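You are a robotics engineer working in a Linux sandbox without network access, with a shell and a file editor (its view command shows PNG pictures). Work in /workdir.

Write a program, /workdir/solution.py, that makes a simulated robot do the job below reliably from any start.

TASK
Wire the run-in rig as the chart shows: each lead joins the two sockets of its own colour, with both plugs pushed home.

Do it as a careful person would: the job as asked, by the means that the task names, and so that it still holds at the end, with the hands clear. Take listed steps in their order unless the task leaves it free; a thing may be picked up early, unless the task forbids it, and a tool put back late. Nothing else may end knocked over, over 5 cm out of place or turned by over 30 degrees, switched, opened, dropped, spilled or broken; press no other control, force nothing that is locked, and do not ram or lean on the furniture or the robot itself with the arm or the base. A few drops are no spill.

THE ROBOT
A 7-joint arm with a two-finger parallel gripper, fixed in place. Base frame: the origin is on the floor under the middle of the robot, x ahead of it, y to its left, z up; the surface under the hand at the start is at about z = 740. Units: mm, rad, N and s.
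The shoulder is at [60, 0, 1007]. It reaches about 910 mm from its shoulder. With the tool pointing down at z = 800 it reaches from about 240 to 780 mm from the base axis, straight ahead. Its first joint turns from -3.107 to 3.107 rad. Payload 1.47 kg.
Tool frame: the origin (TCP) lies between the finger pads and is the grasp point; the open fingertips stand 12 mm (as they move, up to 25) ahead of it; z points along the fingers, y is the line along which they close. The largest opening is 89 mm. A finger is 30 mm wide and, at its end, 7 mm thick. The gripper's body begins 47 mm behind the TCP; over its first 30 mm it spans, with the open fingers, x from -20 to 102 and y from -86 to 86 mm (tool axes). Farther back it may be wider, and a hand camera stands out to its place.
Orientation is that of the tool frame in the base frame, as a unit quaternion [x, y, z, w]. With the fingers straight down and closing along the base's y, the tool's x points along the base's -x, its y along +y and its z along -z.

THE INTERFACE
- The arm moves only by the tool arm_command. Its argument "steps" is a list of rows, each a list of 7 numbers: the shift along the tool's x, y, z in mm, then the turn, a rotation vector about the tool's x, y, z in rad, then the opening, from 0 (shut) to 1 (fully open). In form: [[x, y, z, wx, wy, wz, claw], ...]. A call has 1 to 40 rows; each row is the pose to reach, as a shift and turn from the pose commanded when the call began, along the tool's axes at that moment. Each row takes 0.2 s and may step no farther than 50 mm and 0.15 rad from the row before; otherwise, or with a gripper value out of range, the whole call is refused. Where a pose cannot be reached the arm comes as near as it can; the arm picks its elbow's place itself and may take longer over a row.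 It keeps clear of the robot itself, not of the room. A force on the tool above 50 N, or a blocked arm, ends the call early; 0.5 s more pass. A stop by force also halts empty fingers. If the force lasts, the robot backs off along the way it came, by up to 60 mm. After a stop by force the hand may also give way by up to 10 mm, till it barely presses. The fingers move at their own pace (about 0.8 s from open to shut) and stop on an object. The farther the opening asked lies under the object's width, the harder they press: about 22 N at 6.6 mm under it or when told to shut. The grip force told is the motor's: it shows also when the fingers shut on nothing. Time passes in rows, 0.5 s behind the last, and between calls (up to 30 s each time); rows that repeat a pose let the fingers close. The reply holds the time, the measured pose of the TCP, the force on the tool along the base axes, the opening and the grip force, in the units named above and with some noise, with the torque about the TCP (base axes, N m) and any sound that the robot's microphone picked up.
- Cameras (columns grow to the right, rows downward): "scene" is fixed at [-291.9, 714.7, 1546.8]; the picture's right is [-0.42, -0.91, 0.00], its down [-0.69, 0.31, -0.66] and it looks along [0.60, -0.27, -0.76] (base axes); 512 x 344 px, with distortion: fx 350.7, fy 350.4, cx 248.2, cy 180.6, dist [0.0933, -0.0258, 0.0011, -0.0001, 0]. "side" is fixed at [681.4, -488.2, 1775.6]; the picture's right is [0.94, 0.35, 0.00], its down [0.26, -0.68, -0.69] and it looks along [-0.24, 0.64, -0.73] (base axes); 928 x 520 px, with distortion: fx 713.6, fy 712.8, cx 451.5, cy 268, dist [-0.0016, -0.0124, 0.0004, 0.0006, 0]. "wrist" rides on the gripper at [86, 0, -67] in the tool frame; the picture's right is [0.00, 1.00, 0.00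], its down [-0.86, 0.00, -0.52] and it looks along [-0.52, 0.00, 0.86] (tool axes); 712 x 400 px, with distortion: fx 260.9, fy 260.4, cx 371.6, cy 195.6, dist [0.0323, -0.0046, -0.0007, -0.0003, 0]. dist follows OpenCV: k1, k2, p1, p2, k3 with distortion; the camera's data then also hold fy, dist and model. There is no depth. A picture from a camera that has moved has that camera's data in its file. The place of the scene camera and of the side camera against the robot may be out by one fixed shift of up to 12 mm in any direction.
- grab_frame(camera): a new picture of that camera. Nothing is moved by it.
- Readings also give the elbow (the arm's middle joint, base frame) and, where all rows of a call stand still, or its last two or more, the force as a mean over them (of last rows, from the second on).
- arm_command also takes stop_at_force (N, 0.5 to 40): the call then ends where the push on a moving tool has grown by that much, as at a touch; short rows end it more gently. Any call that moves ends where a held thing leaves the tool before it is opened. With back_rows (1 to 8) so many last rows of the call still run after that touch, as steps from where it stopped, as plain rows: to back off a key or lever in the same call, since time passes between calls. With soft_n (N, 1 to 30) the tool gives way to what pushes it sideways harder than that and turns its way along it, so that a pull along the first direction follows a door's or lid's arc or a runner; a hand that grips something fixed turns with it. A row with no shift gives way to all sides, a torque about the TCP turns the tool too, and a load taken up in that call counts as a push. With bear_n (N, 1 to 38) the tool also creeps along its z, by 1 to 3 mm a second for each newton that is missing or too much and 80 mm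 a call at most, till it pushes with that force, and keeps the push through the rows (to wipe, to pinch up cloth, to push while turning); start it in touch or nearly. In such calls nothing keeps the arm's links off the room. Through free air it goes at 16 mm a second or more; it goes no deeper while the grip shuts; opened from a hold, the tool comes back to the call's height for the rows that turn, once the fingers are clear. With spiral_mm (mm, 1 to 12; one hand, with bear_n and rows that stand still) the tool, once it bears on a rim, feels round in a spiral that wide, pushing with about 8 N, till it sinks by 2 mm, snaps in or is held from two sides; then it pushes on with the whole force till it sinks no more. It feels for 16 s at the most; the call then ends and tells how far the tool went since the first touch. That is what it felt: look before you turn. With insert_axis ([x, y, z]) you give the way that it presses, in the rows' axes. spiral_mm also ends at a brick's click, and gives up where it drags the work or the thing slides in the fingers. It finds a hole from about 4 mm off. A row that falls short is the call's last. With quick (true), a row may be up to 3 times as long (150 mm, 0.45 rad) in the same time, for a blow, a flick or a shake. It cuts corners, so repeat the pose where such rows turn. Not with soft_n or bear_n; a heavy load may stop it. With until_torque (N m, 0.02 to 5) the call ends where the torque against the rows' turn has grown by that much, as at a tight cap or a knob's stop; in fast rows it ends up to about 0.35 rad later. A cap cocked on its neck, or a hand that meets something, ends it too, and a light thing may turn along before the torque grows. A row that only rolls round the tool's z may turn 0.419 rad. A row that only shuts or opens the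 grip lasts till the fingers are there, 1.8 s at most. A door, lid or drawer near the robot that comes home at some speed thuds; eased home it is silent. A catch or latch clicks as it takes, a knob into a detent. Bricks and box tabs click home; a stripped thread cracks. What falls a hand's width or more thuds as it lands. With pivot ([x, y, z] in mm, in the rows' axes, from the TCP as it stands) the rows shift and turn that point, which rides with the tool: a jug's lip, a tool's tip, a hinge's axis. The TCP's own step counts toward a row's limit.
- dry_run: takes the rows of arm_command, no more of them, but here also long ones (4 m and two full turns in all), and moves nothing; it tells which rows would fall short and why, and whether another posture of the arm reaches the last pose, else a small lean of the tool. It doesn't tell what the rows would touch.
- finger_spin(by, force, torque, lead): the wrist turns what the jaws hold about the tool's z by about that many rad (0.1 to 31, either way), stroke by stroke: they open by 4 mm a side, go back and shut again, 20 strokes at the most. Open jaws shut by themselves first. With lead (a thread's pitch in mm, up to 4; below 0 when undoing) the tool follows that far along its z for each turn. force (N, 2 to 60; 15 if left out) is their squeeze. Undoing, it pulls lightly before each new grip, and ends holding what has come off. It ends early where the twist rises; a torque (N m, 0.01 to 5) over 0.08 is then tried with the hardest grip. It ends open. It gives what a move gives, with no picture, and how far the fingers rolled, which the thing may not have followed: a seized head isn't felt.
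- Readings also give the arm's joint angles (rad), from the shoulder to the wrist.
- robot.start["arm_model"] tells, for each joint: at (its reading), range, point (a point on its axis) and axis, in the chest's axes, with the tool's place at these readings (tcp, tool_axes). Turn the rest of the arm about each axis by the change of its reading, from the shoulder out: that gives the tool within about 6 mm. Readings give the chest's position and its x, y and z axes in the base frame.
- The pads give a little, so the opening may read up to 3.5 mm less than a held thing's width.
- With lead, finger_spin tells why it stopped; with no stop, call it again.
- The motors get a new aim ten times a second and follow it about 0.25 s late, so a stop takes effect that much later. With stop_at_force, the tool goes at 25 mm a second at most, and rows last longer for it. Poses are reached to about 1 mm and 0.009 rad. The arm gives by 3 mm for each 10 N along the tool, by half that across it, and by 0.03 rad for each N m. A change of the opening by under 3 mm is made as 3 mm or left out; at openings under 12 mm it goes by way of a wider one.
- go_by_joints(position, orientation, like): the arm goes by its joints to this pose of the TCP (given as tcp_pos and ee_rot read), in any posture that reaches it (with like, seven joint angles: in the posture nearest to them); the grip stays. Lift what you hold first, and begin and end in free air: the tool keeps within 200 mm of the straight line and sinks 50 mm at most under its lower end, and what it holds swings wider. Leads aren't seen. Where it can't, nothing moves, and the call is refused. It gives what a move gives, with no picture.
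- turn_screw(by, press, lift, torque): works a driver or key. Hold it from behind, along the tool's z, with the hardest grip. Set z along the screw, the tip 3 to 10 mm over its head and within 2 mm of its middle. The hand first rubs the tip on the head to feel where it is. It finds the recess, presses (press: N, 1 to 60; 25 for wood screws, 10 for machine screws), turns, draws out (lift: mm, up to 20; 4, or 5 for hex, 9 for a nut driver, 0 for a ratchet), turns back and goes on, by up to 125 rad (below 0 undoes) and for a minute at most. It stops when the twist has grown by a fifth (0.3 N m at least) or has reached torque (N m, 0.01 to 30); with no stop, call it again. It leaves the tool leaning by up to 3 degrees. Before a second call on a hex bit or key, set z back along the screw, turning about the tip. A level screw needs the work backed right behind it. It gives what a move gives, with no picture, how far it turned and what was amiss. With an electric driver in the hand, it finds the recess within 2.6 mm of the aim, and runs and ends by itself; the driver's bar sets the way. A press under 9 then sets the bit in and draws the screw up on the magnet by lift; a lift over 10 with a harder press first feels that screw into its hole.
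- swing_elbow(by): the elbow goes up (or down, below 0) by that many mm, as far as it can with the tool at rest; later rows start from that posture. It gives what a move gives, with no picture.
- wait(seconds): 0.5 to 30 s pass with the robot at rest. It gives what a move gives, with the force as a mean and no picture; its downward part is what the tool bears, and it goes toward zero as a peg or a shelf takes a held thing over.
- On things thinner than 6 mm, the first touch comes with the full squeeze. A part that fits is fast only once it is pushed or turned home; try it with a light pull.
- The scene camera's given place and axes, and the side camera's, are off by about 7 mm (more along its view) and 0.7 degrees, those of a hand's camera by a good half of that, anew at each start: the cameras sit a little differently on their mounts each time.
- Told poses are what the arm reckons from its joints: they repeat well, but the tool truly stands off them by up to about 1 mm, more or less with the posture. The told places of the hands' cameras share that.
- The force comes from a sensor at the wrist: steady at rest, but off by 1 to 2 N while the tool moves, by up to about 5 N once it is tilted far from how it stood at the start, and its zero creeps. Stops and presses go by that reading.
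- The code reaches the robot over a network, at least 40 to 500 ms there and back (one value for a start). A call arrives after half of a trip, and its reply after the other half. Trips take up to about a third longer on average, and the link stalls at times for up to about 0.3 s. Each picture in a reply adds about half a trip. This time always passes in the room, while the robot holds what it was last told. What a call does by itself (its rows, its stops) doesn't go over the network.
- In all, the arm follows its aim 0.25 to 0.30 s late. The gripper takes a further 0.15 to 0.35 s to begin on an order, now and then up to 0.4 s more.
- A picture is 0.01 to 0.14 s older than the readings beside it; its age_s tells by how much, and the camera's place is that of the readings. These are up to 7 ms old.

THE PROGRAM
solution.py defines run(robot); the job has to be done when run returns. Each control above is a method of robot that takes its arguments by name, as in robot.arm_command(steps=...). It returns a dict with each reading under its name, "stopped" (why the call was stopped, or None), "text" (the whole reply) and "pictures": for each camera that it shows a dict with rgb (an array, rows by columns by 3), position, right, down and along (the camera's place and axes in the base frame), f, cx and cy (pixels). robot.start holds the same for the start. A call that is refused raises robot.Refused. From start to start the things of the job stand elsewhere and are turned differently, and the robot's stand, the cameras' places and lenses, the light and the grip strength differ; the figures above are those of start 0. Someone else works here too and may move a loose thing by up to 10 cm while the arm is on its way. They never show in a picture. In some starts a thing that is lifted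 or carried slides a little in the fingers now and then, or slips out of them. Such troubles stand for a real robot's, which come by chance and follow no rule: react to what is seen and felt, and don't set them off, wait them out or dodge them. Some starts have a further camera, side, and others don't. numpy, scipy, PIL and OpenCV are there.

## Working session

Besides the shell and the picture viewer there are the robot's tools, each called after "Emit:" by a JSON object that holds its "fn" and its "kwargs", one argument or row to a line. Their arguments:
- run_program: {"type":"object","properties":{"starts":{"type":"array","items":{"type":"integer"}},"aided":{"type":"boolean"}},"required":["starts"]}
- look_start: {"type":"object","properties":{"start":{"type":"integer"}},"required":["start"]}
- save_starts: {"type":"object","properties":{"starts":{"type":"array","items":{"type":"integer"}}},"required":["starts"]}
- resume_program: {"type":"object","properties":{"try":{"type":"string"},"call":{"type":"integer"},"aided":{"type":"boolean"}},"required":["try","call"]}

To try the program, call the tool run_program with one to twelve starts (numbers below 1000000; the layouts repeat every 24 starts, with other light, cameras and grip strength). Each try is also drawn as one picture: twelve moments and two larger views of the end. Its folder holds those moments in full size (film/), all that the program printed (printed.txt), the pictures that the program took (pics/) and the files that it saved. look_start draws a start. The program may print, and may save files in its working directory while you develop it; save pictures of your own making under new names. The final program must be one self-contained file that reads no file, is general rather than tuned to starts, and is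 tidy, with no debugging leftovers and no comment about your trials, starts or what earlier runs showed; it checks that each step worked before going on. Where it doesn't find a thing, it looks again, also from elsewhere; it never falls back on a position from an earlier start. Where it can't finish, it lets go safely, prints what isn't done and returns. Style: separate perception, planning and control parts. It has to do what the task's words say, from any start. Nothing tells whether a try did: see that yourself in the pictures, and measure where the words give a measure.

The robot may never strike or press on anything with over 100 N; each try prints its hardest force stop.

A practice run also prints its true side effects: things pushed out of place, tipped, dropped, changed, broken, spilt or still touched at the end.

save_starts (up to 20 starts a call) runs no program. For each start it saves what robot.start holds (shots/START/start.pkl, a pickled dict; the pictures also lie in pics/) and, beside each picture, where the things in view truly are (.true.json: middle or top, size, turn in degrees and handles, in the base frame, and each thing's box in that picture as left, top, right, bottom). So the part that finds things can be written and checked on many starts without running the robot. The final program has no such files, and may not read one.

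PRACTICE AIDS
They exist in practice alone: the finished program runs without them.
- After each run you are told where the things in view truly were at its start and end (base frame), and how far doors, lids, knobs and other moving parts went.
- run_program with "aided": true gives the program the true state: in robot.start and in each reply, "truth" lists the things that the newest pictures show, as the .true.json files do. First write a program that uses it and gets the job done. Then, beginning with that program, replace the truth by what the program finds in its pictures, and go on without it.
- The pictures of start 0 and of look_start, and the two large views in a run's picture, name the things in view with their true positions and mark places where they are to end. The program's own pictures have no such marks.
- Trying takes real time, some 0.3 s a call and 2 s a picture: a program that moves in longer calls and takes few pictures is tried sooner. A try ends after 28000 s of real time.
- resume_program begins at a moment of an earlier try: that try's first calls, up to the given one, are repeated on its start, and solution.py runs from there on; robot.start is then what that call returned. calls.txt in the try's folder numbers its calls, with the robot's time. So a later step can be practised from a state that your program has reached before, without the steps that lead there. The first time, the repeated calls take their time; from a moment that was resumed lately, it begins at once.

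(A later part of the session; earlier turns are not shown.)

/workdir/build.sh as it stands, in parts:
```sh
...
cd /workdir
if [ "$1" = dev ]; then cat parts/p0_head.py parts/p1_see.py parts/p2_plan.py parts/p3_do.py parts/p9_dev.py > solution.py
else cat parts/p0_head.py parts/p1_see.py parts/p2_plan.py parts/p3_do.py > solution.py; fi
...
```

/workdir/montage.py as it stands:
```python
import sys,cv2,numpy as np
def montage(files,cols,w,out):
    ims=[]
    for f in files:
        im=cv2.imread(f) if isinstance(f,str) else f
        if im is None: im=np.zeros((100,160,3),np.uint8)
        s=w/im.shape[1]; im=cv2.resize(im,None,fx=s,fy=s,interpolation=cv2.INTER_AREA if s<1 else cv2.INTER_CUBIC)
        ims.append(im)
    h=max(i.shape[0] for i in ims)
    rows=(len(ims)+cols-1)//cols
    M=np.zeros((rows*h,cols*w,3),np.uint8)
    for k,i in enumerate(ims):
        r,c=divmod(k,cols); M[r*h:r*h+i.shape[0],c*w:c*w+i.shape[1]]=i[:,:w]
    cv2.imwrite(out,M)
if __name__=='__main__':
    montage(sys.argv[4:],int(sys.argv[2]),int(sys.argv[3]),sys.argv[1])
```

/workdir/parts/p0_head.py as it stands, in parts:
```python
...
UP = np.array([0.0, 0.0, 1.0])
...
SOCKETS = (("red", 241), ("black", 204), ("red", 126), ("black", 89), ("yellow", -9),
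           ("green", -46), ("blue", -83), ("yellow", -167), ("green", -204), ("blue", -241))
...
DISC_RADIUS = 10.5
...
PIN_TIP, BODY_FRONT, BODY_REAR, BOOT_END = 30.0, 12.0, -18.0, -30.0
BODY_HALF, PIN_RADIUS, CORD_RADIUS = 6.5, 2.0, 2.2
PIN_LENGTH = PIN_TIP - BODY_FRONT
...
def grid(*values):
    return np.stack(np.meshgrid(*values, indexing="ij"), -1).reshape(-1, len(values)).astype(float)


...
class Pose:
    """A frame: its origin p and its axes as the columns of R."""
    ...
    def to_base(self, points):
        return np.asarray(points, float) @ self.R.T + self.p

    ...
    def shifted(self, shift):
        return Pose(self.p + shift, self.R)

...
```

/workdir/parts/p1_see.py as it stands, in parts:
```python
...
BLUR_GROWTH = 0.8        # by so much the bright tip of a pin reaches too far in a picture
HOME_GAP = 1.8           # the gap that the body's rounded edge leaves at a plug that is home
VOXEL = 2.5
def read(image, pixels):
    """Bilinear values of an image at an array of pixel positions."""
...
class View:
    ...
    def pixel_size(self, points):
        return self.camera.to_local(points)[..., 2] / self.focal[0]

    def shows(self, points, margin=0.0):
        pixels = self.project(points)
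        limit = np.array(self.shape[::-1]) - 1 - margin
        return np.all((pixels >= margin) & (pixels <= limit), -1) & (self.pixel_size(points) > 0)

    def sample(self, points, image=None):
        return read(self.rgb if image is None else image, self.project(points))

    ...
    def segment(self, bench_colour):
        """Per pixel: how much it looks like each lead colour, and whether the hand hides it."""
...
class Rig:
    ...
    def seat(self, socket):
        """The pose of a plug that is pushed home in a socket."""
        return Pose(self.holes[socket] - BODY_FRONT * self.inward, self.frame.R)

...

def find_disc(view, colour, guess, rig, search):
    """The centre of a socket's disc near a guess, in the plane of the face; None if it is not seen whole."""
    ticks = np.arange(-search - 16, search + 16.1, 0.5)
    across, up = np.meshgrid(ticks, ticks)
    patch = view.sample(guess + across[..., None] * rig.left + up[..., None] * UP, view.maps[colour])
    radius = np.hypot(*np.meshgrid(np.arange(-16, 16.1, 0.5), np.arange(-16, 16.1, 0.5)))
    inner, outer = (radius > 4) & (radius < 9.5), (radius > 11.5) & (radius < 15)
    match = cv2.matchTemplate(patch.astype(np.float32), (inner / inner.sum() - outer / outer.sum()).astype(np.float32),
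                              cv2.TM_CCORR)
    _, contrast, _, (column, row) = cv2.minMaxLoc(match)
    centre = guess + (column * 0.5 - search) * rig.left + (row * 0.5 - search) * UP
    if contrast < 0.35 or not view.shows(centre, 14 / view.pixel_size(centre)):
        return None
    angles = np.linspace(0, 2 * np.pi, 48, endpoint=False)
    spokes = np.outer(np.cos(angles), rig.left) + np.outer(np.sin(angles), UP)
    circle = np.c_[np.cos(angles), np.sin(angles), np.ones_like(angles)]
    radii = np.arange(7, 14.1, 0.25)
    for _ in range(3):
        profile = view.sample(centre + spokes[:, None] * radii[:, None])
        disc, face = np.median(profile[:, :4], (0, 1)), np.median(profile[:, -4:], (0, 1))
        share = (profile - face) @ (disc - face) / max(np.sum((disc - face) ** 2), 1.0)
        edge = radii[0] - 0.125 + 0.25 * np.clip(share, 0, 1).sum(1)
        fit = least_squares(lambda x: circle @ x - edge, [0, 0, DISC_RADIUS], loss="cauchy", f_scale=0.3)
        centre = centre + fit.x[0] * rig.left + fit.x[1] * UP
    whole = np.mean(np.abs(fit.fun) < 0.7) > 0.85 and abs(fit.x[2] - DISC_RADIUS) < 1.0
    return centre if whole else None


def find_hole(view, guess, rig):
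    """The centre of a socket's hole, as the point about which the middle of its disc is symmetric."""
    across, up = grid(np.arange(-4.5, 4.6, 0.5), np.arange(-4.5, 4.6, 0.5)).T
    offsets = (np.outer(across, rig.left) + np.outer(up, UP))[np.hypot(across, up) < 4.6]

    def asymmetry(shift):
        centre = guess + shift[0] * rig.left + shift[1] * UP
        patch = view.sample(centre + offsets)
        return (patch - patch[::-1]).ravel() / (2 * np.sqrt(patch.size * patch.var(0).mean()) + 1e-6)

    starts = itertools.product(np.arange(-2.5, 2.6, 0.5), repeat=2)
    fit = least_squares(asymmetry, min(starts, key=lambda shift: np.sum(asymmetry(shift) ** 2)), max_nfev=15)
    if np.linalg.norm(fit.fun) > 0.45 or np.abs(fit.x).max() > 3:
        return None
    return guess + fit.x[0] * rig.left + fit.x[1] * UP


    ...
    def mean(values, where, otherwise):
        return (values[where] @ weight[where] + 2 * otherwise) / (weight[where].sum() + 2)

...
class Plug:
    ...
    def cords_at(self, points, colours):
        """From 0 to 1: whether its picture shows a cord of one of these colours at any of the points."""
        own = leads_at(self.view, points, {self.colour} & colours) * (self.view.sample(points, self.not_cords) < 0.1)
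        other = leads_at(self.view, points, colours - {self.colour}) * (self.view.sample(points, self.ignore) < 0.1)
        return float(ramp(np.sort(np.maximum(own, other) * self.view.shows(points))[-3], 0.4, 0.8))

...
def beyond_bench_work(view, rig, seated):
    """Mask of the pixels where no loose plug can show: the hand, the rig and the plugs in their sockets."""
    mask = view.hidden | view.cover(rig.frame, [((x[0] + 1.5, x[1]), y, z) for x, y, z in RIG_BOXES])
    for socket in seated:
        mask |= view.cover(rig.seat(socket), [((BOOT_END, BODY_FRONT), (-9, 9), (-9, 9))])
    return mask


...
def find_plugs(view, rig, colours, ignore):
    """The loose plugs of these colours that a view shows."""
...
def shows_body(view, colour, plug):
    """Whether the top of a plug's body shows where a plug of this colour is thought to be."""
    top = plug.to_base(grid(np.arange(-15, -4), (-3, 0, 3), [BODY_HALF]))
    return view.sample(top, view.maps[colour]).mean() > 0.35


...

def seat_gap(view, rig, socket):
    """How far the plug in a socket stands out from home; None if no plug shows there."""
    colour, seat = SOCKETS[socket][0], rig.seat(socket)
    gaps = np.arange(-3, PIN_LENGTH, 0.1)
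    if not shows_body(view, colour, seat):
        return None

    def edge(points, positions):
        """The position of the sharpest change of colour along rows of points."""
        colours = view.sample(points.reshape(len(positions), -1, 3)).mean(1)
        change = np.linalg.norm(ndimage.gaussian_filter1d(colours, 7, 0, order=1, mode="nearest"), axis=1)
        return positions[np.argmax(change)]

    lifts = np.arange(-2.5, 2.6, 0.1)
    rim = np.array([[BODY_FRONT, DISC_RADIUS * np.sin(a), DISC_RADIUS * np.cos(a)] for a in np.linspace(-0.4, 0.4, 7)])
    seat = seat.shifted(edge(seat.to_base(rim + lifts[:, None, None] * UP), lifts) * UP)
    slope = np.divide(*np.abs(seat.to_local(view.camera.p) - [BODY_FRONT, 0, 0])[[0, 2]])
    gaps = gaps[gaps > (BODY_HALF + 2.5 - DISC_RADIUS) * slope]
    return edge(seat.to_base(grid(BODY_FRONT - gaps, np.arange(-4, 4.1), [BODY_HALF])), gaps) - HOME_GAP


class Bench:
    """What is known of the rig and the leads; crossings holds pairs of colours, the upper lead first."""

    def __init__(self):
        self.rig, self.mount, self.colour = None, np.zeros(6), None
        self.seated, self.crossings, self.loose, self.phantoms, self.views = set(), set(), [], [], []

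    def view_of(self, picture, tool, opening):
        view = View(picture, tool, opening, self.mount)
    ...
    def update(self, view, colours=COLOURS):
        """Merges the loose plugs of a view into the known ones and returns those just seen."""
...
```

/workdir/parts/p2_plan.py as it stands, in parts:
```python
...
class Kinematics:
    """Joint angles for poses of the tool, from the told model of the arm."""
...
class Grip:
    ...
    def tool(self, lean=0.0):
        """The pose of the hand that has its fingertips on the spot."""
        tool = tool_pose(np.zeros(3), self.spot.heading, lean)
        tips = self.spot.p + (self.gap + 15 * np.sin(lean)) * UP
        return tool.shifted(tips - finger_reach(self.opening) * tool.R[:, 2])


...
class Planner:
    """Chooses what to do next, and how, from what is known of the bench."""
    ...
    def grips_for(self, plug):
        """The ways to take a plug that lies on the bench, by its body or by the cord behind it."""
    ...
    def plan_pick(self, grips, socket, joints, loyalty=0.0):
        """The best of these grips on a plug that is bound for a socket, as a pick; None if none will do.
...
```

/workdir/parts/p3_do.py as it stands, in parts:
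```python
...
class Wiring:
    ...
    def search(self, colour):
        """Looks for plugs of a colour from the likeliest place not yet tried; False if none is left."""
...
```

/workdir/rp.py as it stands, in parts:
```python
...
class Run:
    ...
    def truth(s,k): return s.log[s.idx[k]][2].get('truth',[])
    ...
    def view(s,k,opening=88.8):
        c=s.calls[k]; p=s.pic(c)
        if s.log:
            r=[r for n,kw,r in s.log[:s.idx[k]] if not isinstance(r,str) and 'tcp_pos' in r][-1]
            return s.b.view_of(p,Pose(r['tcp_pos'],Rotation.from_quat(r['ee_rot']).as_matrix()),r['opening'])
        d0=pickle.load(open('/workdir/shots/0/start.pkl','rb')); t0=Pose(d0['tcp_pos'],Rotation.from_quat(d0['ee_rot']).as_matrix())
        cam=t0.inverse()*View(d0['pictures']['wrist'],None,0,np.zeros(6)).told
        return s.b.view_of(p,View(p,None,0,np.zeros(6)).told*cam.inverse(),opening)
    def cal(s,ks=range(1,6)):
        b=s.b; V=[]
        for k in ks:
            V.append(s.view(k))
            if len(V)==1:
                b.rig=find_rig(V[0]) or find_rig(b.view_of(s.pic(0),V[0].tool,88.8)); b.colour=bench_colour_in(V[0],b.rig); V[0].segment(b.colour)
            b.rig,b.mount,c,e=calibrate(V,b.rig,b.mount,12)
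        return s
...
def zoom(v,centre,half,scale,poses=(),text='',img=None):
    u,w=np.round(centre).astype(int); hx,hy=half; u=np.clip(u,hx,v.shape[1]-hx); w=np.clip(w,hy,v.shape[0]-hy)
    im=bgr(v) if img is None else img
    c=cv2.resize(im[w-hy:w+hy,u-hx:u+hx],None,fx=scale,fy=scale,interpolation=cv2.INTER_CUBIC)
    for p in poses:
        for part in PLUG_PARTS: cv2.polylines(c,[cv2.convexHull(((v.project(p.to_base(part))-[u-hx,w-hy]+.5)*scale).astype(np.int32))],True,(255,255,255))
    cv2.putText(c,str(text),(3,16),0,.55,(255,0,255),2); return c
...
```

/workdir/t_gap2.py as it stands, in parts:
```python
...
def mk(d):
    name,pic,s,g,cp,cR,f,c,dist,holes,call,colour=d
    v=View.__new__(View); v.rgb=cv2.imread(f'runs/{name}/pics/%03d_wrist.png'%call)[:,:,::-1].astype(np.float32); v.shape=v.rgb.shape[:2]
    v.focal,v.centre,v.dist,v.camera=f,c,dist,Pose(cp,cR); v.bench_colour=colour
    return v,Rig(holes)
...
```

View /workdir/tmp/m.png

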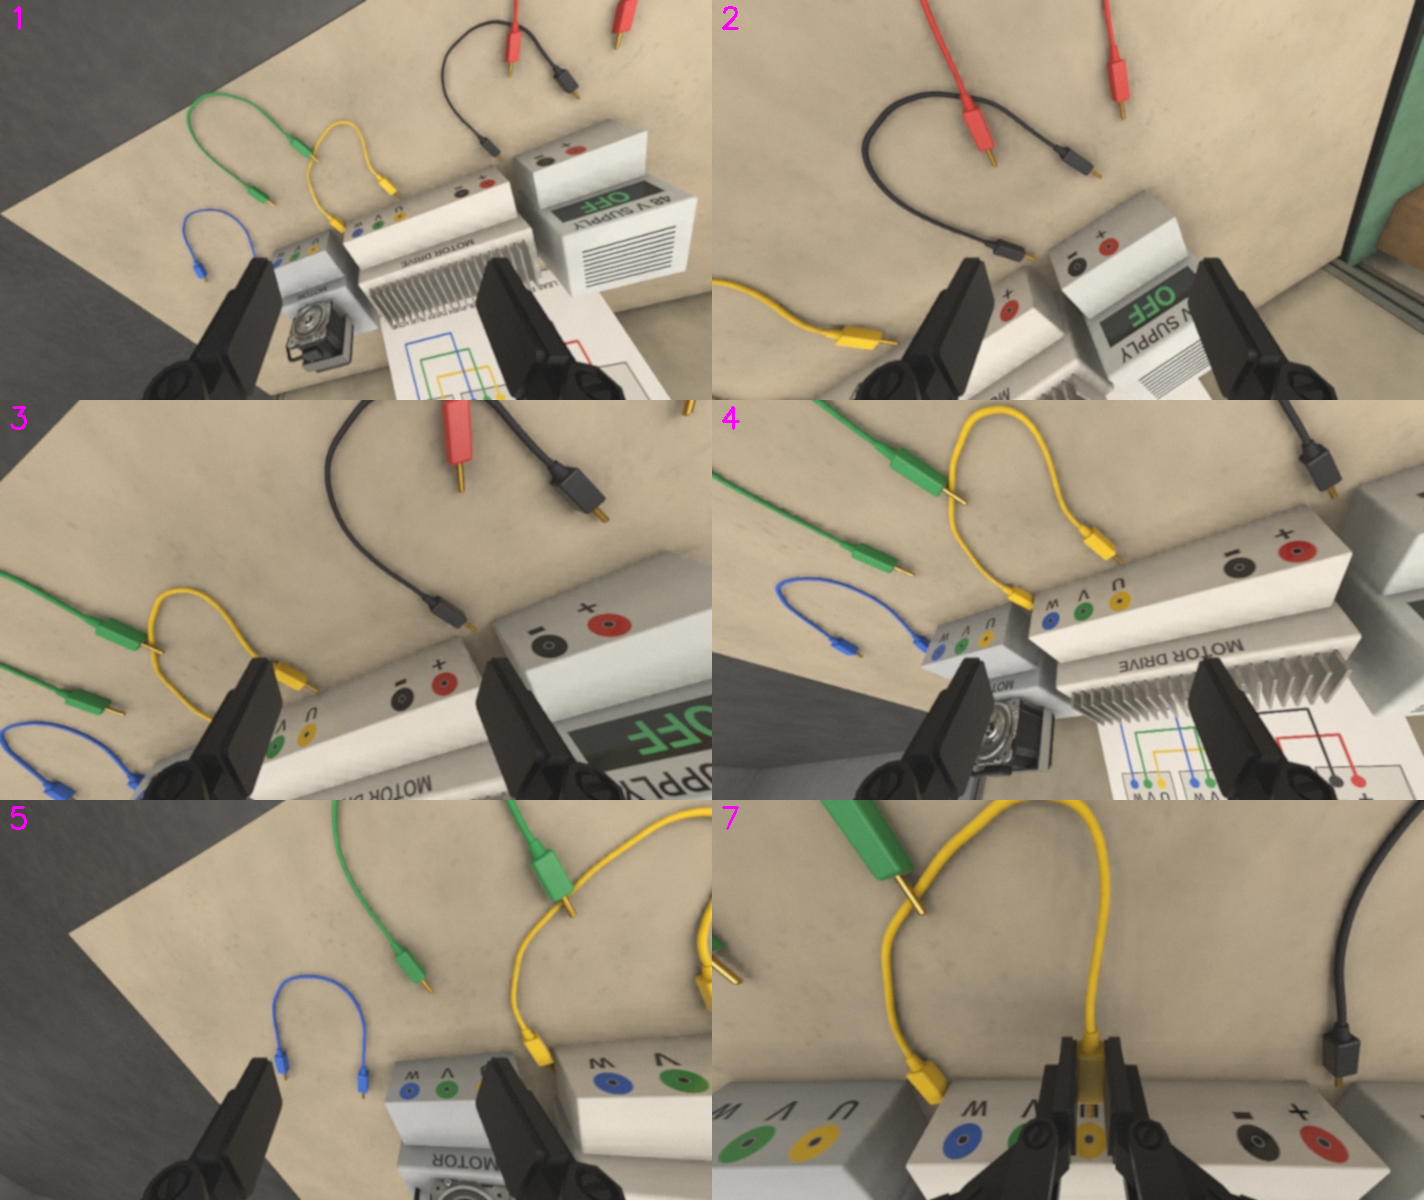

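```bash
cd /workdir && cat > t_cal2.py <<'E'
from rp import *
for f in sorted(glob.glob('runs/01[12]*/log.pkl')):
    name=f.split('/')[1]; pic=None; ins=[]; sock=None
    for l in open(f'runs/{name}/trace.txt'):
        m=re.search(r'picture (\d+)',l)
        if m: pic=int(m[1])
        m=re.search(r"MOVE \(.*', (\d)\)",l)
        if m: sock=int(m[1])
        if ' hole [' in l: ins.append((pic,sock))
    out=name
    for extra in ([],[ins[0][0]]):
        r=Run(name).cal(list(range(1,6))+extra); rig=r.b.rig; E=[]
        for k in range(len(r.idx)-2,len(r.idx)):
            for t in r.truth(k):
                if 'plug' in t['name']:
                    p=np.array(t['centre'],float)
                    E.append(min([rig.frame.R.T@(p-rig.seat(s).p) for s in range(10)],key=np.linalg.norm))
        H=[]
        for k,s in ins[1:]:
            h=find_hole(r.view(k),rig.holes[s],rig)
            if h is not None: H.append(rig.frame.R.T@(h-rig.holes[s]))
        out+=f' | {np.mean(E,0)} hole {np.mean(H,0)[1:]} m {r.b.mount[:3]}'
    print(out)
E
python3 t_cal2.py 2>&1 | sed 's/  */ /g'
```

```text
011_start10 | [-1.8 -0.95 -0.75] hole [ 0.23 -0.44] m [2.43 1.75 1.76] | [-1.6 -0.34 -1.3 ] hole [ 0.26 -0.19] m [1.85 2.48 1.39]
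011_start11 | [ 0.14 -0.35 0.4 ] hole [ 0.26 -0.24] m [-0.69 0.11 -2.74] | [ 0.3 -0.06 0.13] hole [ 0.2 -0.15] m [-1.1 0.35 -2.92]
011_start24 | [ 0.1 0.57 -0.38] hole [ 0.06 -0.33] m [-4.37 -0.02 -7.33] | [0.05 0.24 0.16] hole [ 0.06 -0.39] m [-4.02 -0.58 -7.07]
011_start25 | [ 0.09 0.43 -0.33] hole [ 0.04 -0.14] m [ 2.78 -0.83 1.47] | [0.04 0.19 0.06] hole [ 0.05 -0.21] m [ 3.06 -1.27 1.69]
011_start26 | [-0.44 -0.5 0.29] hole [-0.2 -0.03] m [5.01 2.13 5.24] | [-0.28 -0.59 0.01] hole [-0.27 -0.09] m [5. 2.19 5.14]
011_start31 | [-0.36 -1.6 0.35] hole [-0.25 -0.45] m [4.32 1.15 8.58] | [-0.16 -0.99 0.27] hole [-0.25 -0.27] m [3.65 1.31 8.55]
011_start8 | [-0.29 0.94 -0.21] hole [ 0.24 -0.29] m [ 3.38 3.83 -6.22] | [-0.2 1.07 -0.59] hole [ 0.22 -0.2 ] m [ 3.19 4.22 -6.44]
011_start9 | [-0.79 1.15 -1.57] hole [-0.03 -0.6 ] m [-1.08 0.95 -3.48] | [-0.5 1.35 -0.79] hole [-0.05 -0.32] m [-1.24 0.49 -3.47]
012_start48 | [ 0.53 0.2 -1.38] hole [ 0.02 -0.45] m [ 0.72 -5.27 6.84] | [ 0.52 -0.28 -0.6 ] hole [-0.02 -0.49] m [ 1.19 -6.03 7.21]
012_start49 | [0.37 1.2 0.61] hole [0.26 0.09] m [ 2.75 -0.31 0.29] | [0.49 1.19 0.41] hole [0.19 0.04] m [ 2.67 -0.31 0.19]
012_start50 | [-0.03 0.67 0.9 ] hole [ 0.52 -0.13] m [ 3.97 -1.11 8.89] | [0.42 0.81 0.78] hole [ 0.23 -0.02] m [ 3.38 -1.13 8.69]
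012_start51 | [-0.61 1.35 -0.17] hole [ 0.48 -0.24] m [ 5.54 -4. -5.24] | [-0.5 1.54 -0.51] hole [ 0.45 -0.13] m [ 5.28 -3.57 -5.49]
012_start52 | [-2.53 0.12 -1.1 ] hole [ 1.56 -2.22] m [-1.29 -4.47 -1.58] | [1.78 1.5 0.93] hole [-0.15 -0.59] m [-4.37 -7.3 -2.84]
012_start55 | [-0.94 -1.2 0.4 ] hole [ 0.38 -0.46] m [ 2.68 -4.57 4.94] | [-0.83 -0.91 0.31] hole [ 0.37 -0.41] m [ 2.32 -4.51 4.93]
012_start57 | [0.33 0.38 0.49] hole [ 0.23 -0.41] m [ 0.52 0.91 -2.39] | [0.6 0.48 0.66] hole [ 0.02 -0.26] m [ 0.04 0.83 -2.53]
012_start59 | [-1.01 0.3 -0.42] hole [ 0.08 -0.48] m [-3.22 2.04 -2.71] | [-0.85 0.8 -0.4 ] hole [ 0.09 -0.21] m [-3.71 2.31 -2.84]
```

```bash
cd /workdir && cat > t_loop.py <<'E'
from rp import *
tiles=[]
for f in sorted(glob.glob('runs/01[12]*/log.pkl')):
    name=f.split('/')[1]; pic=None; r=Run(name).cal(); b=r.b; L=open(f'runs/{name}/trace.txt').read().split('\n')
    for n,l in enumerate(L):
        m=re.search(r'picture (\d+)',l)
        if m: pic=int(m[1])
        m=re.search(r"MOVE \('(\w+)'",l)
        if m: col=m[1]
        m=re.search(r'gap (\d) [-\d.]+',l)
        if m: b.seated.add(int(m[1]))
        if ' grasp [' in l:
            seated={SOCKETS[k][0] for k in b.seated}-{col}
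            if not seated: continue
            v=r.view(pic); ps=find_plugs(v,b.rig,[col],beyond_bench_work(v,b.rig,b.seated))
            if not ps: continue
            p=min(ps,key=lambda p:np.linalg.norm((p.pose.p-v.tool.p)[:2]))
            a=[p.cords_at(p.pose.to_base(grid(np.arange(-24,9,2),(-4,0,4),[h-6.5])),seated) for h in (15,28,40)]
            if max(a)>0.5:
                print(name,pic,col,np.round(a,1),len(p.cord),[x[7:60] for x in L[n-3:n+12] if re.search('STOP|NO |SETB|pick|gap|SPIRAL',x)])
                for k in (pic,pic+1): tiles.append(zoom(r.view(k),(371,200),(150,150),0.75,text=f'{name[-2:]} {k} {int(a[0])}{int(a[1])}{int(a[2])}'))
while len(tiles)%6: tiles.append(tiles[0]*0)
cv2.imwrite('tmp/m.png',np.vstack([np.hstack(tiles[i:i+6]) for i in range(0,len(tiles),6)]))
E
python3 t_loop.py 2>&1 | sed 's/  */ /g' | tr -d "'\"" | cut -c1-260
```

```text
011_start10 18 blue [0. 0. 0.9] 7 [ pick (body, set 15, 26.0, 1.5, lean 0, dire,  gap 9 -0.3,  pick (body, set 8, 26.0, 1.5, lean 0, direc]
011_start10 26 yellow [1. 1. 1.] 7 [ pick (body, set 8, 26.0, 5.3, lean 0, direc,  STOP call 119 force [-1.6, 1.1, -0.9] 12.8,  STOP call 121 force [0.2, 3.6, -2.1] 12.8,  STOP call 122 force [0.0, 1.0, 0.9] 12.8,  pick (body, set 8, 26.0, 1.5, lean 0, direc, 
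011_start10 34 black [1. 1. 1.] 16 [ pick (cord, set 88, 26.0, 0.8, lean 0, STAG,  pick (body, set 8, 26.0, 1.5, lean 0, direc,  pick (body, set 15, 26.0, 1.5, lean 0, dire]
011_start10 36 black [0. 1. 1.] 8 [ pick (body, set 15, 26.0, 1.5, lean 0, dire,  STOP call 183 stopped in row 6: it sank and bears ,  SPIRAL,  gap 3 0.0]
011_start10 40 yellow [0. 0. 1.] 16 [ pick (cord, set 89, 26.0, 0.8, lean 0, STAG,  pick (body, set 8, 26.0, 1.5, lean 0, direc,  pick (body, set 8, 26.0, 1.5, lean 0, direc]
011_start11 16 red [0. 0.7 0. ] 8 [ pick (body, set 15, 26.0, 1.5, lean 0, dire,  STOP call 80 stopped in row 6: it sank and bears a,  SPIRAL,  gap 2 -0.3]
011_start11 19 blue [0. 1. 1.] 9 [ pick (body, set 15, 26.0, 1.5, lean 0, dire,  gap 6 -0.2,  pick (body, set 15, 21.0, 1.5, lean 0, dire]
011_start11 23 blue [0. 1. 1.] 8 [ pick (body, set 8, 26.0, 5.3, lean 0, direc,  gap 9 -0.6,  pick (body, set 8, 26.0, 1.5, lean 0, direc]
011_start11 26 black [0. 0. 0.8] 8 [ pick (body, set 15, 26.0, 1.5, lean 0, dire,  STOP call 130 stopped in row 6: it sank and bears ,  SPIRAL,  gap 3 -0.2]
011_start11 29 red [0. 1. 1.] 8 [ pick (body, set 15, 26.0, 1.5, lean 0, dire,  gap 0 -0.2,  pick (body, set 8, 26.0, 5.3, lean 0, direc]
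011_start11 36 black [1. 1. 0.] 16 [ pick (cord, set 70, 26.0, 0.8, lean 0, STAG,  pick (body, set 8, 26.0, 5.3, lean 0, direc,  pick (body, set 15, 26.0, 1.5, lean 0, dire]
011_start11 38 black [0. 1. 1.] 16 [ pick (body, set 15, 26.0, 1.5, lean 0, dire,  gap 1 -0.3]
011_start24 35 red [0. 1. 1.] 7 [ pick (body, set 22, 26.0, 1.5, lean 6, dire,  gap 0 -0.1,  pick (body, set 15, 21.0, 5.3, lean 0, dire]
011_start24 44 red [0. 0.9 1. ] 8 [ pick (body, set 8, 26.0, 1.5, lean 0, direc,  gap 2 -0.5]
011_start25 26 black [0. 1. 1.] 8 [ pick (body, set 15, 26.0, 1.5, lean 0, dire,  gap 3 -0.6,  pick (body, set 8, 26.0, 1.5, lean 0, direc]
011_start25 32 black [0. 1. 1.] 9 [ pick (body, set 15, 26.0, 1.5, lean 0, dire,  gap 1 -0.4,  pick (body, set 8, 21.0, 1.5, lean 0, direc]
011_start25 38 red [0. 0.6 0.6] 16 [ pick (body, set 8, 26.0, 5.3, lean 0, direc,  gap 0 -0.5]
011_start26 16 red [0. 1. 1.] 8 [ pick (body, set 15, 21.0, 1.5, lean 0, dire,  STOP call 72 stopped in row 6: it sank and bears a,  SPIRAL,  gap 2 -0.2]
011_start26 19 red [0. 1. 1.] 7 [ pick (body, set 15, 26.0, 1.5, lean 0, dire,  gap 0 -0.3,  pick (body, set 8, 21.0, 1.5, lean 0, direc]
011_start26 23 blue [0. 1. 0.9] 7 [ pick (body, set 8, 26.0, 1.5, lean 6, direc,  gap 6 -0.5,  pick (cord, set 90, 26.0, 0.8, lean 12, STA]
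011_start26 30 black [1. 1. 1.] 14 [ pick (cord, set 50, 26.0, 0.8, lean 0, STAG,  pick (body, set 15, 26.0, 1.5, lean 0, dire,  pick (body, set 15, 26.0, 1.5, lean 0, dire]
011_start26 36 black [0. 0.9 0. ] 14 [ pick (cord, set 89, 26.0, 0.8, lean 0, STAG,  STOP call 161 force [1.1, 4.9, -0.2] 2.6,  pick (body, set 8, 26.0, 1.5, lean 0, direc]
011_start26 42 green [0. 1. 1.] 7 [ pick (body, set 8, 26.0, 5.3, lean 0, direc,  gap 5 -0.3]
011_start31 23 green [0. 0.9 0.5] 9 [ pick (body, set 8, 26.0, 1.5, lean 0, direc,  gap 5 -0.4,  pick (body, set 8, 26.0, 1.5, lean 0, direc]
011_start31 29 red [0. 1. 0.8] 7 [ pick (body, set 15, 26.0, 1.5, lean 0, dire,  gap 2 -0.3,  pick (body, set 15, 21.0, 1.5, lean 0, dire]
011_start31 38 black [0. 0.9 0.5] 7 [ pick (body, set 15, 26.0, 1.5, lean 0, dire,  STOP call 174 stopped in row 6: it sank and bears ,  SPIRAL,  gap 3 -0.4]
011_start31 42 blue [0. 0.9 0.9] 7 [ pick (body, set 15, 26.0, 1.5, lean 0, dire,  gap 9 1.3]
011_start8 40 green [0. 0. 1.] 0 [ pick (body, set 8, 26.0, 5.3, lean 0, direc,  STOP call 180 force [-0.1, -0.3, 1.2] 12.8,  pick (body, set 8, 26.0, 1.5, lean 0, direc]
011_start8 43 green [0. 0.3 1. ] 9 [ pick (body, set 15, 26.0, 1.5, lean 0, dire,  gap 5 -0.4,  pick (body, set 22, 26.0, 5.3, lean 0, dire]
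011_start9 19 yellow [0. 0.7 0.7] 8 [ pick (body, set 8, 26.0, 5.3, lean 0, direc,  gap 7 1.0,  pick (body, set 8, 26.0, 1.5, lean 0, direc]
011_start9 25 green [0. 1. 1.] 8 [ pick (body, set 15, 26.0, 1.5, lean 0, dire,  STOP call 120 stopped in row 6: it sank and bears ,  SPIRAL,  gap 8 1.3]
011_start9 28 blue [0. 1. 0.8] 7 [ pick (body, set 8, 26.0, 5.3, lean 6, direc,  gap 6 -0.5,  pick (body, set 8, 26.0, 5.3, lean 0, direc]
011_start9 31 blue [0. 1. 1.] 8 [ pick (body, set 15, 26.0, 1.5, lean 0, dire,  gap 9 1.3,  pick (cord, set 90, 26.0, 0.8, lean 0, STAG]
011_start9 36 green [1. 1. 0.] 16 [ pick (cord, set 70, 26.0, 0.8, lean 0, STAG,  pick (body, set 8, 26.0, 1.5, lean 0, direc,  pick (body, set 15, 26.0, 1.5, lean 0, dire]
011_start9 38 green [0. 0.9 1. ] 9 [ pick (body, set 15, 26.0, 1.5, lean 0, dire,  gap 5 -0.3]
012_start49 26 red [0. 1. 0.] 8 [ pick (body, set 15, 26.0, 1.5, lean 0, dire,  gap 2 -0.5,  pick (body, set 8, 21.0, 1.5, lean 0, direc]
012_start49 30 red [0. 0.9 1. ] 9 [ pick (body, set 22, 26.0, 1.5, lean 0, STAG,  STOP call 135 force [-0.1, 0.9, 0.9] 12.8,  pick (body, set 15, 21.0, 1.5, lean 0, dire]
012_start49 37 black [0. 1. 1.] 8 [ pick (body, set 8, 26.0, 5.3, lean 0, direc,  gap 1 -0.3,  pick (body, set 15, 26.0, 5.3, lean 0, dire]
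012_start49 42 black [1. 1. 1.] 16 [ pick (body, set 15, 26.0, 5.3, lean 0, dire,  STOP call 198 stopped in row 6: it sank and bears ,  SPIRAL,  STOP call 201 force [-2.6, -4.3, 1.5] 13.2,  gap 3 5.5]
012_start50 23 green [0. 0.9 1. ] 8 [ pick (body, set 8, 26.0, 5.3, lean 0, direc,  gap 5 -0.4,  pick (body, set 8, 26.0, 5.3, lean 0, direc]
012_start50 26 red [0. 0.8 1. ] 16 [ pick (body, set 15, 26.0, 1.5, lean 0, dire,  STOP call 126 stopped in row 6: it sank and bears ,  SPIRAL,  gap 2 -0.1]
012_start50 30 black [0. 0.9 1. ] 7 [ pick (body, set 8, 26.0, 5.3, lean 0, direc,  gap 3 -0.4,  pick (body, set 8, 26.0, 5.3, lean 0, direc]
012_start50 36 black [1. 1. 1.] 16 [ pick (cord, set 70, 26.0, 0.8, lean 0, STAG,  pick (body, set 8, 26.0, 1.5, lean 0, direc,  pick (body, set 15, 26.0, 1.5, lean 0, dire]
012_start50 38 black [0. 1. 1.] 16 [ pick (body, set 15, 26.0, 1.5, lean 0, dire,  gap 1 0.0]
012_start51 16 blue [0. 1. 0.9] 9 [ pick (body, set 8, 26.0, 5.3, lean 0, direc,  gap 6 -0.7,  pick (body, set 15, 21.0, 1.5, lean 0, dire]
012_start51 20 blue [0. 1. 0.] 8 [ pick (body, set 8, 26.0, 1.5, lean 0, direc,  gap 9 -0.1,  pick (body, set 22, 21.0, 1.5, lean 0, dire]
012_start51 24 green [0. 1. 1.] 9 [ pick (body, set 8, 26.0, 5.3, lean 0, direc,  STOP call 110 stopped in row 6: it sank and bears ,  SPIRAL,  gap 5 -0.4]
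012_start51 27 black [0. 1. 1.] 8 [ pick (body, set 15, 26.0, 1.5, lean 0, dire,  gap 3 -0.4,  pick (body, set 8, 26.0, 1.5, lean 0, direc]
012_start51 34 black [0. 1. 1.] 9 [ pick (body, set 8, 26.0, 1.5, lean 0, direc,  gap 1 -0.5,  pick (body, set 8, 21.0, 1.5, lean 0, direc]
012_start52 17 blue [0. 0.7 0.4] 9 [ pick (body, set 15, 26.0, 1.5, lean 0, dire,  gap 6 -2.3,  pick (body, set 8, 26.0, 1.5, lean 0, direc]
012_start52 23 blue [0. 0.6 0.5] 9 [ pick (body, set 15, 26.0, 1.5, lean 0, dire,  gap 9 1.4,  pick (body, set 22, 26.0, 1.5, lean 0, dire]
012_start52 27 green [0. 1. 1.] 16 [ pick (body, set 8, 21.0, 5.3, lean 0, direc,  STOP call 132 stopped in row 6: it sank and bears ,  SPIRAL,  gap 5 -2.2]
012_start55 13 green [0. 1. 1.] 9 [ pick (body, set 15, 26.0, 1.5, lean 0, dire,  gap 5 -0.3,  pick (body, set 8, 26.0, 1.5, lean 0, direc]
012_start55 16 blue [0. 1. 1.] 8 [ pick (body, set 15, 26.0, 1.5, lean 0, dire,  gap 6 -0.2,  pick (body, set 8, 26.0, 5.3, lean 0, direc]
012_start55 19 blue [0. 1. 1.] 8 [ pick (body, set 15, 26.0, 1.5, lean 0, dire,  gap 9 -0.5,  pick (body, set 8, 26.0, 1.5, lean 0, direc]
012_start55 22 red [0. 1. 0.9] 8 [ pick (body, set 15, 26.0, 1.5, lean 0, dire,  gap 2 0.0,  pick (body, set 15, 21.0, 1.5, lean 0, dire]
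012_start55 26 red [0. 0.9 0.3] 7 [ pick (body, set 8, 26.0, 1.5, lean 0, direc,  STOP call 119 stopped in row 6: it sank and bears ,  SPIRAL,  gap 0 -0.4]
012_start55 29 black [0. 1. 1.] 8 [ pick (body, set 15, 26.0, 1.5, lean 0, dire,  STOP call 137 stopped in row 6: it sank and bears ,  SPIRAL,  gap 1 0.2]
012_start55 34 black [0. 1. 0.] 8 [ pick (body, set 15, 21.0, 1.5, lean 0, dire,  STOP call 166 stopped in row 6: it sank and bears ,  SPIRAL,  gap 3 -0.4]
012_start57 26 green [0. 1. 1.] 8 [ pick (body, set 15, 26.0, 1.5, lean 0, dire,  gap 8 -0.1,  pick (body, set 8, 26.0, 5.3, lean 0, direc]
012_start57 29 yellow [1. 1. 1.] 8 [ pick (body, set 8, 26.0, 5.3, lean 0, direc,  NO BODY,  STOP call 141 force [4.9, -0.6, -2.2] 12.9,  STOP call 142 force [5.3, 0.3, -3.7] 12.9,  STOP call 143 force [1.1, 0.1, 1.0] 12.9]
012_start57 32 blue [0. 1. 1.] 7 [ pick (body, set 8, 26.0, 5.3, lean 6, direc,  gap 6 -0.4,  pick (body, set 8, 26.0, 5.3, lean 0, direc]
012_start57 35 blue [0. 1. 1.] 8 [ pick (body, set 15, 26.0, 1.5, lean 0, dire,  gap 9 -0.3,  pick (end, set 5, 21.0, 5.3, lean 0, STAGE]
012_start59 9 red [0. 1. 1.] 8 [ pick (body, set 15, 26.0, 1.5, lean 0, dire,  gap 2 -0.2,  pick (body, set 22, 26.0, 1.5, lean 0, dire]
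012_start59 12 red [0. 1. 1.] 9 [ pick (body, set 22, 26.0, 1.5, lean 0, dire,  gap 0 -0.4,  pick (body, set 8, 26.0, 1.5, lean 0, direc]
012_start59 15 black [0. 0.8 0. ] 8 [ pick (body, set 15, 26.0, 1.5, lean 0, dire,  gap 3 -0.3,  pick (body, set 8, 21.0, 1.5, lean 0, direc]
012_start59 18 blue [0. 1. 1.] 8 [ pick (body, set 15, 26.0, 1.5, lean 0, dire,  gap 9 -0.2,  pick (body, set 8, 26.0, 1.5, lean 0, direc]
012_start59 24 green [0. 1. 1.] 7 [ pick (body, set 15, 26.0, 1.5, lean 0, dire,  gap 5 -0.4,  pick (body, set 8, 26.0, 5.3, lean 0, direc]
012_start59 30 blue [0. 1. 1.] 16 [ pick (body, set 15, 21.0, 5.3, lean 0, dire,  gap 6 -0.4,  pick (cord, set 70, 26.0, 0.8, lean 0, STAG]
012_start59 37 black [1. 0.1 0. ] 16 [ pick (cord, set 70, 26.0, 0.8, lean 0, STAG,  pick (body, set 8, 26.0, 5.3, lean 0, direc,  pick (body, set 8, 26.0, 1.5, lean 0, direc]
012_start59 42 green [0. 0.9 0.9] 9 [ pick (body, set 15, 21.0, 1.5, lean 0, dire,  gap 8 -0.1]
```

View /workdir/tmp/m.png

```text
read_image /workdir/tmp/m.png failed: ret.returncode=1, ret.stderr=b'convert: the picture is 1350x5400 pixels; each side may be at most 4096\n'
```

```bash
cd /workdir && cat > t_why.py <<'E'
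from rp import *
for name,pic,col,sock in eval(sys.argv[1]):
    r=Run(name).cal(); b=r.b
    for l in open(f'runs/{name}/trace.txt'):
        m=re.search(r'picture (\d+)',l)
        if m and int(m[1])==pic: break
        m=re.search(r'gap (\d) [-\d.]+',l)
        if m: b.seated.add(int(m[1]))
    v=r.view(pic); ps=b.update(v,[col]); p=min(ps,key=lambda p:np.linalg.norm((p.pose.p-v.tool.p)[:2]))
    K=Kinematics(r.log[0][2]); P=Planner(K,b)
    J=np.array([x for n,kw,x in r.log[:r.idx[pic]] if not isinstance(x,str) and 'tcp_pos' in x][-1]['joint angles'])
    G=P.grips_for(p); print(name,pic,len(p.cord))
    for g in G[:7]:
        k=P.plan_pick([g],sock,J)
        print('  ',g.part,round(np.linalg.norm((g.centre-g.spot.p)[:2])),g.opening,'back'*g.backwards,round(g.cost,1),round(g.crowding,1),k and round(k.cost,1))
E
python3 t_why.py "[('012_start57',29,'yellow',4),('011_start10',26,'yellow',4),('012_start49',42,'black',3),('012_start49',41,'black',3)]"
```

```text
012_start57 29 8
   body 8 26.0  8.5 8.5 8.7
   cord 110 26.0  8.8 1.6 9.3
   cord 110 21.0  9.1 1.5 9.6
   body 15 26.0  9.4 8.5 9.6
   body 8 21.0  9.7 9.3 9.9
   body 15 21.0  10.6 9.3 10.8
   body 22 26.0  11.0 8.5 11.2
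011_start10 26 7
   cord 90 26.0  7.8 1.0 7.8
   cord 90 21.0  7.9 0.7 7.9
   body 8 26.0  8.5 8.5 8.5
   body 8 21.0  8.9 8.5 8.9
   body 15 26.0  9.4 8.5 9.4
   body 15 21.0  9.8 8.5 9.8
   cord 70 21.0  9.8 3.0 9.8
012_start49 42 16
   cord 117 26.0  7.6 0.0 7.6
   cord 117 21.0  8.0 0.0 8.0
   cord 105 26.0  9.0 1.8 9.0
   cord 105 21.0  9.0 1.4 9.0
   body 15 26.0  9.7 8.8 9.7
   body 8 26.0  9.8 9.8 9.8
   body 15 21.0  10.5 9.2 10.5
012_start49 41 0
   body 15 26.0  3.9 3.0 3.9
   body 15 21.0  4.6 3.3 4.6
   body 8 26.0  4.9 4.9 4.9
   body 8 21.0  7.5 7.1 7.5
   end 15 26.0 back 9.0 3.0 9.0
   end 15 21.0 back 9.7 3.3 9.7
   end 8 26.0 back 10.9 4.9 10.9
```

```bash
cd /workdir && mkdir -p tmp/parts_012 && cp parts/* tmp/parts_012/ && python3 - <<'E'
import re
def sub(path, old, new):
    s=open(path).read(); assert s.count(old)==1,(path,old,s.count(old)); open(path,'w').write(s.replace(old,new))
P1,P2,P3='parts/p1_see.py','parts/p2_plan.py','parts/p3_do.py'
# --- disc fit shared by calibration and the seat check
s=open(P1).read()
a=s.index('def find_disc('); b=s.index('def find_hole(')
s=s[:a]+'''def fit_disc(view, centre, rig, angles):
    """Fits a circle to the rim of a socket's disc along spokes at these angles.

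    Returns its centre and whether the rim is there all along.
    """
    spokes = np.outer(np.cos(angles), rig.left) + np.outer(np.sin(angles), UP)
    circle = np.c_[np.cos(angles), np.sin(angles), np.ones_like(angles)]
    radii = np.arange(7.5, 14.1, 0.25)
    for _ in range(3):
        profile = view.sample(centre + spokes[:, None] * radii[:, None])
        disc, face = np.median(profile[:, :4], (0, 1)), np.median(profile[:, -4:], (0, 1))
        share = (profile - face) @ (disc - face) / max(np.sum((disc - face) ** 2), 1.0)
        edge = radii[0] - 0.125 + 0.25 * np.clip(share, 0, 1).sum(1)
        fit = least_squares(lambda x: circle @ x - edge, [0, 0, DISC_RADIUS], loss="cauchy", f_scale=0.3)
        centre = centre + fit.x[0] * rig.left + fit.x[1] * UP
    return centre, np.mean(np.abs(fit.fun) < 0.7) > 0.85 and abs(fit.x[2] - DISC_RADIUS) < 1.0


def find_disc(view, colour, guess, rig, search):
    """The centre of a socket's disc near a guess, in the plane of the face; None if it is not seen whole."""
    ticks = np.arange(-search - 16, search + 16.1, 0.5)
    across, up = np.meshgrid(ticks, ticks)
    patch = view.sample(guess + across[..., None] * rig.left + up[..., None] * UP, view.maps[colour])
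    radius = np.hypot(*np.meshgrid(np.arange(-16, 16.1, 0.5), np.arange(-16, 16.1, 0.5)))
    inner, outer = (radius > 4) & (radius < 9.5), (radius > 11.5) & (radius < 15)
    pattern = inner / inner.sum() - outer / outer.sum()
    match = cv2.matchTemplate(patch.astype(np.float32), pattern.astype(np.float32), cv2.TM_CCORR)
    _, contrast, _, (column, row) = cv2.minMaxLoc(match)
    centre = guess + (column * 0.5 - search) * rig.left + (row * 0.5 - search) * UP
    if contrast < 0.35 or not view.shows(centre, 14 / view.pixel_size(centre)):
        return None
    centre, whole = fit_disc(view, centre, rig, np.linspace(0, 2 * np.pi, 48, endpoint=False))
    return centre if whole else None


'''+s[b:]
a=s.index('def seat_gap('); b=s.index('class Bench:')
s=s[:a]+'''def seat_gap(view, rig, socket):
    """How far the plug in a socket stands out from home, by the ends of its top; None if no plug shows there."""
    colour, seat = SOCKETS[socket][0], rig.seat(socket)
    if not shows_body(view, colour, seat):
        return None
    centre, _ = fit_disc(view, rig.holes[socket], rig, np.radians(np.r_[-42:43:6, 138:223:6]))
    if np.linalg.norm(centre - rig.holes[socket]) < 4:
        seat = seat.shifted(centre - rig.holes[socket])
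    gaps = np.arange(-2, PIN_LENGTH - 2, 0.1)

    def brightening(x):
        """How fast the picture grows brighter towards the cord, at each gap behind this place on the plug."""
        colours = view.sample(seat.to_base(grid(x - gaps, np.arange(-4, 4.1), [BODY_HALF]))).reshape(len(gaps), -1, 3)
        return np.median(ndimage.gaussian_filter1d(np.log(colours.max(-1) + 5), 8, 0, order=1, mode="nearest"), 1)

    front = brightening(BODY_FRONT)
    near = np.abs(gaps - gaps[np.argmax(front - brightening(BODY_REAR - 1))]) < 1
    return gaps[near][np.argmax(front[near])] - HOME_GAP


'''+s[b:]
open(P1,'w').write(s)
sub(P1,'HOME_GAP = 1.8 ','HOME_GAP = 0.9 ')
sub(P1,'np.arange(-2.5, 2.6, 0.5), repeat=2)','np.arange(-3.5, 3.6, 0.5), repeat=2)')
sub(P1,'np.abs(fit.x).max() > 3:','np.abs(fit.x).max() > 4:')
E
cat > t_gap3.py <<'E'
from t_gap2 import *
out=[]
for d in data:
    v,rig=mk(d); v.tool=Pose(np.zeros(3),np.eye(3)); v.opening=20; v.cover=lambda *a:None; v.segment(v.bench_colour)
    out.append((seat_gap(v,rig,d[2]),d[0],d[1],d[2]))
out.sort(key=lambda o:-o[0])
for o in out[:14]+out[-4:]: print(round(o[0],1),o[1:])
print(np.percentile([o[0] for o in out],[5,25,50,75,95]))
E
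python3 t_gap3.py; python3 t_cal2.py 2>&1 | sed 's/  */ /g' | sed -n '1p;8p;13p'
```

```text
6.5 ('011_start11', 14, 7)
5.7 ('012_start49', 44, 3)
3.2 ('012_start57', 42, 5)
3.1 ('012_start52', 47, 1)
2.8 ('012_start52', 45, 6)
2.6 ('012_start49', 45, 3)
2.6 ('012_start52', 47, 0)
2.4 ('012_start52', 44, 9)
2.1 ('012_start55', 43, 1)
2.0 ('011_start25', 41, 9)
1.6 ('012_start49', 48, 3)
1.0 ('011_start24', 47, 9)
1.0 ('012_start49', 46, 9)
0.7 ('012_start57', 8, 3)
-0.8 ('012_start48', 42, 6)
-0.9 ('011_start31', 46, 6)
-0.9 ('012_start55', 41, 5)
-1.0 ('012_start55', 41, 6)
[-0.5 -0.1  0.   0.2  0.6]
011_start10 | [-1.77 -0.89 -0.76] hole [ 0.21 -0.43] m [2.34 1.75 1.75] | [-1.58 -0.29 -1.3 ] hole [ 0.26 -0.19] m [1.78 2.48 1.39]
011_start9 | [-0.78 1.15 -1.57] hole [-0.03 -0.6 ] m [-1.07 0.93 -3.48] | [-0.5 1.35 -0.81] hole [-0.05 -0.32] m [-1.23 0.5 -3.47]
012_start52 | [-2.54 0.16 -1.12] hole [ 1.56 -2.22] m [-1.34 -4.42 -1.57] | [1.78 1.56 0.9 ] hole [-0.12 -0.58] m [-4.36 -7.27 -2.85]
```

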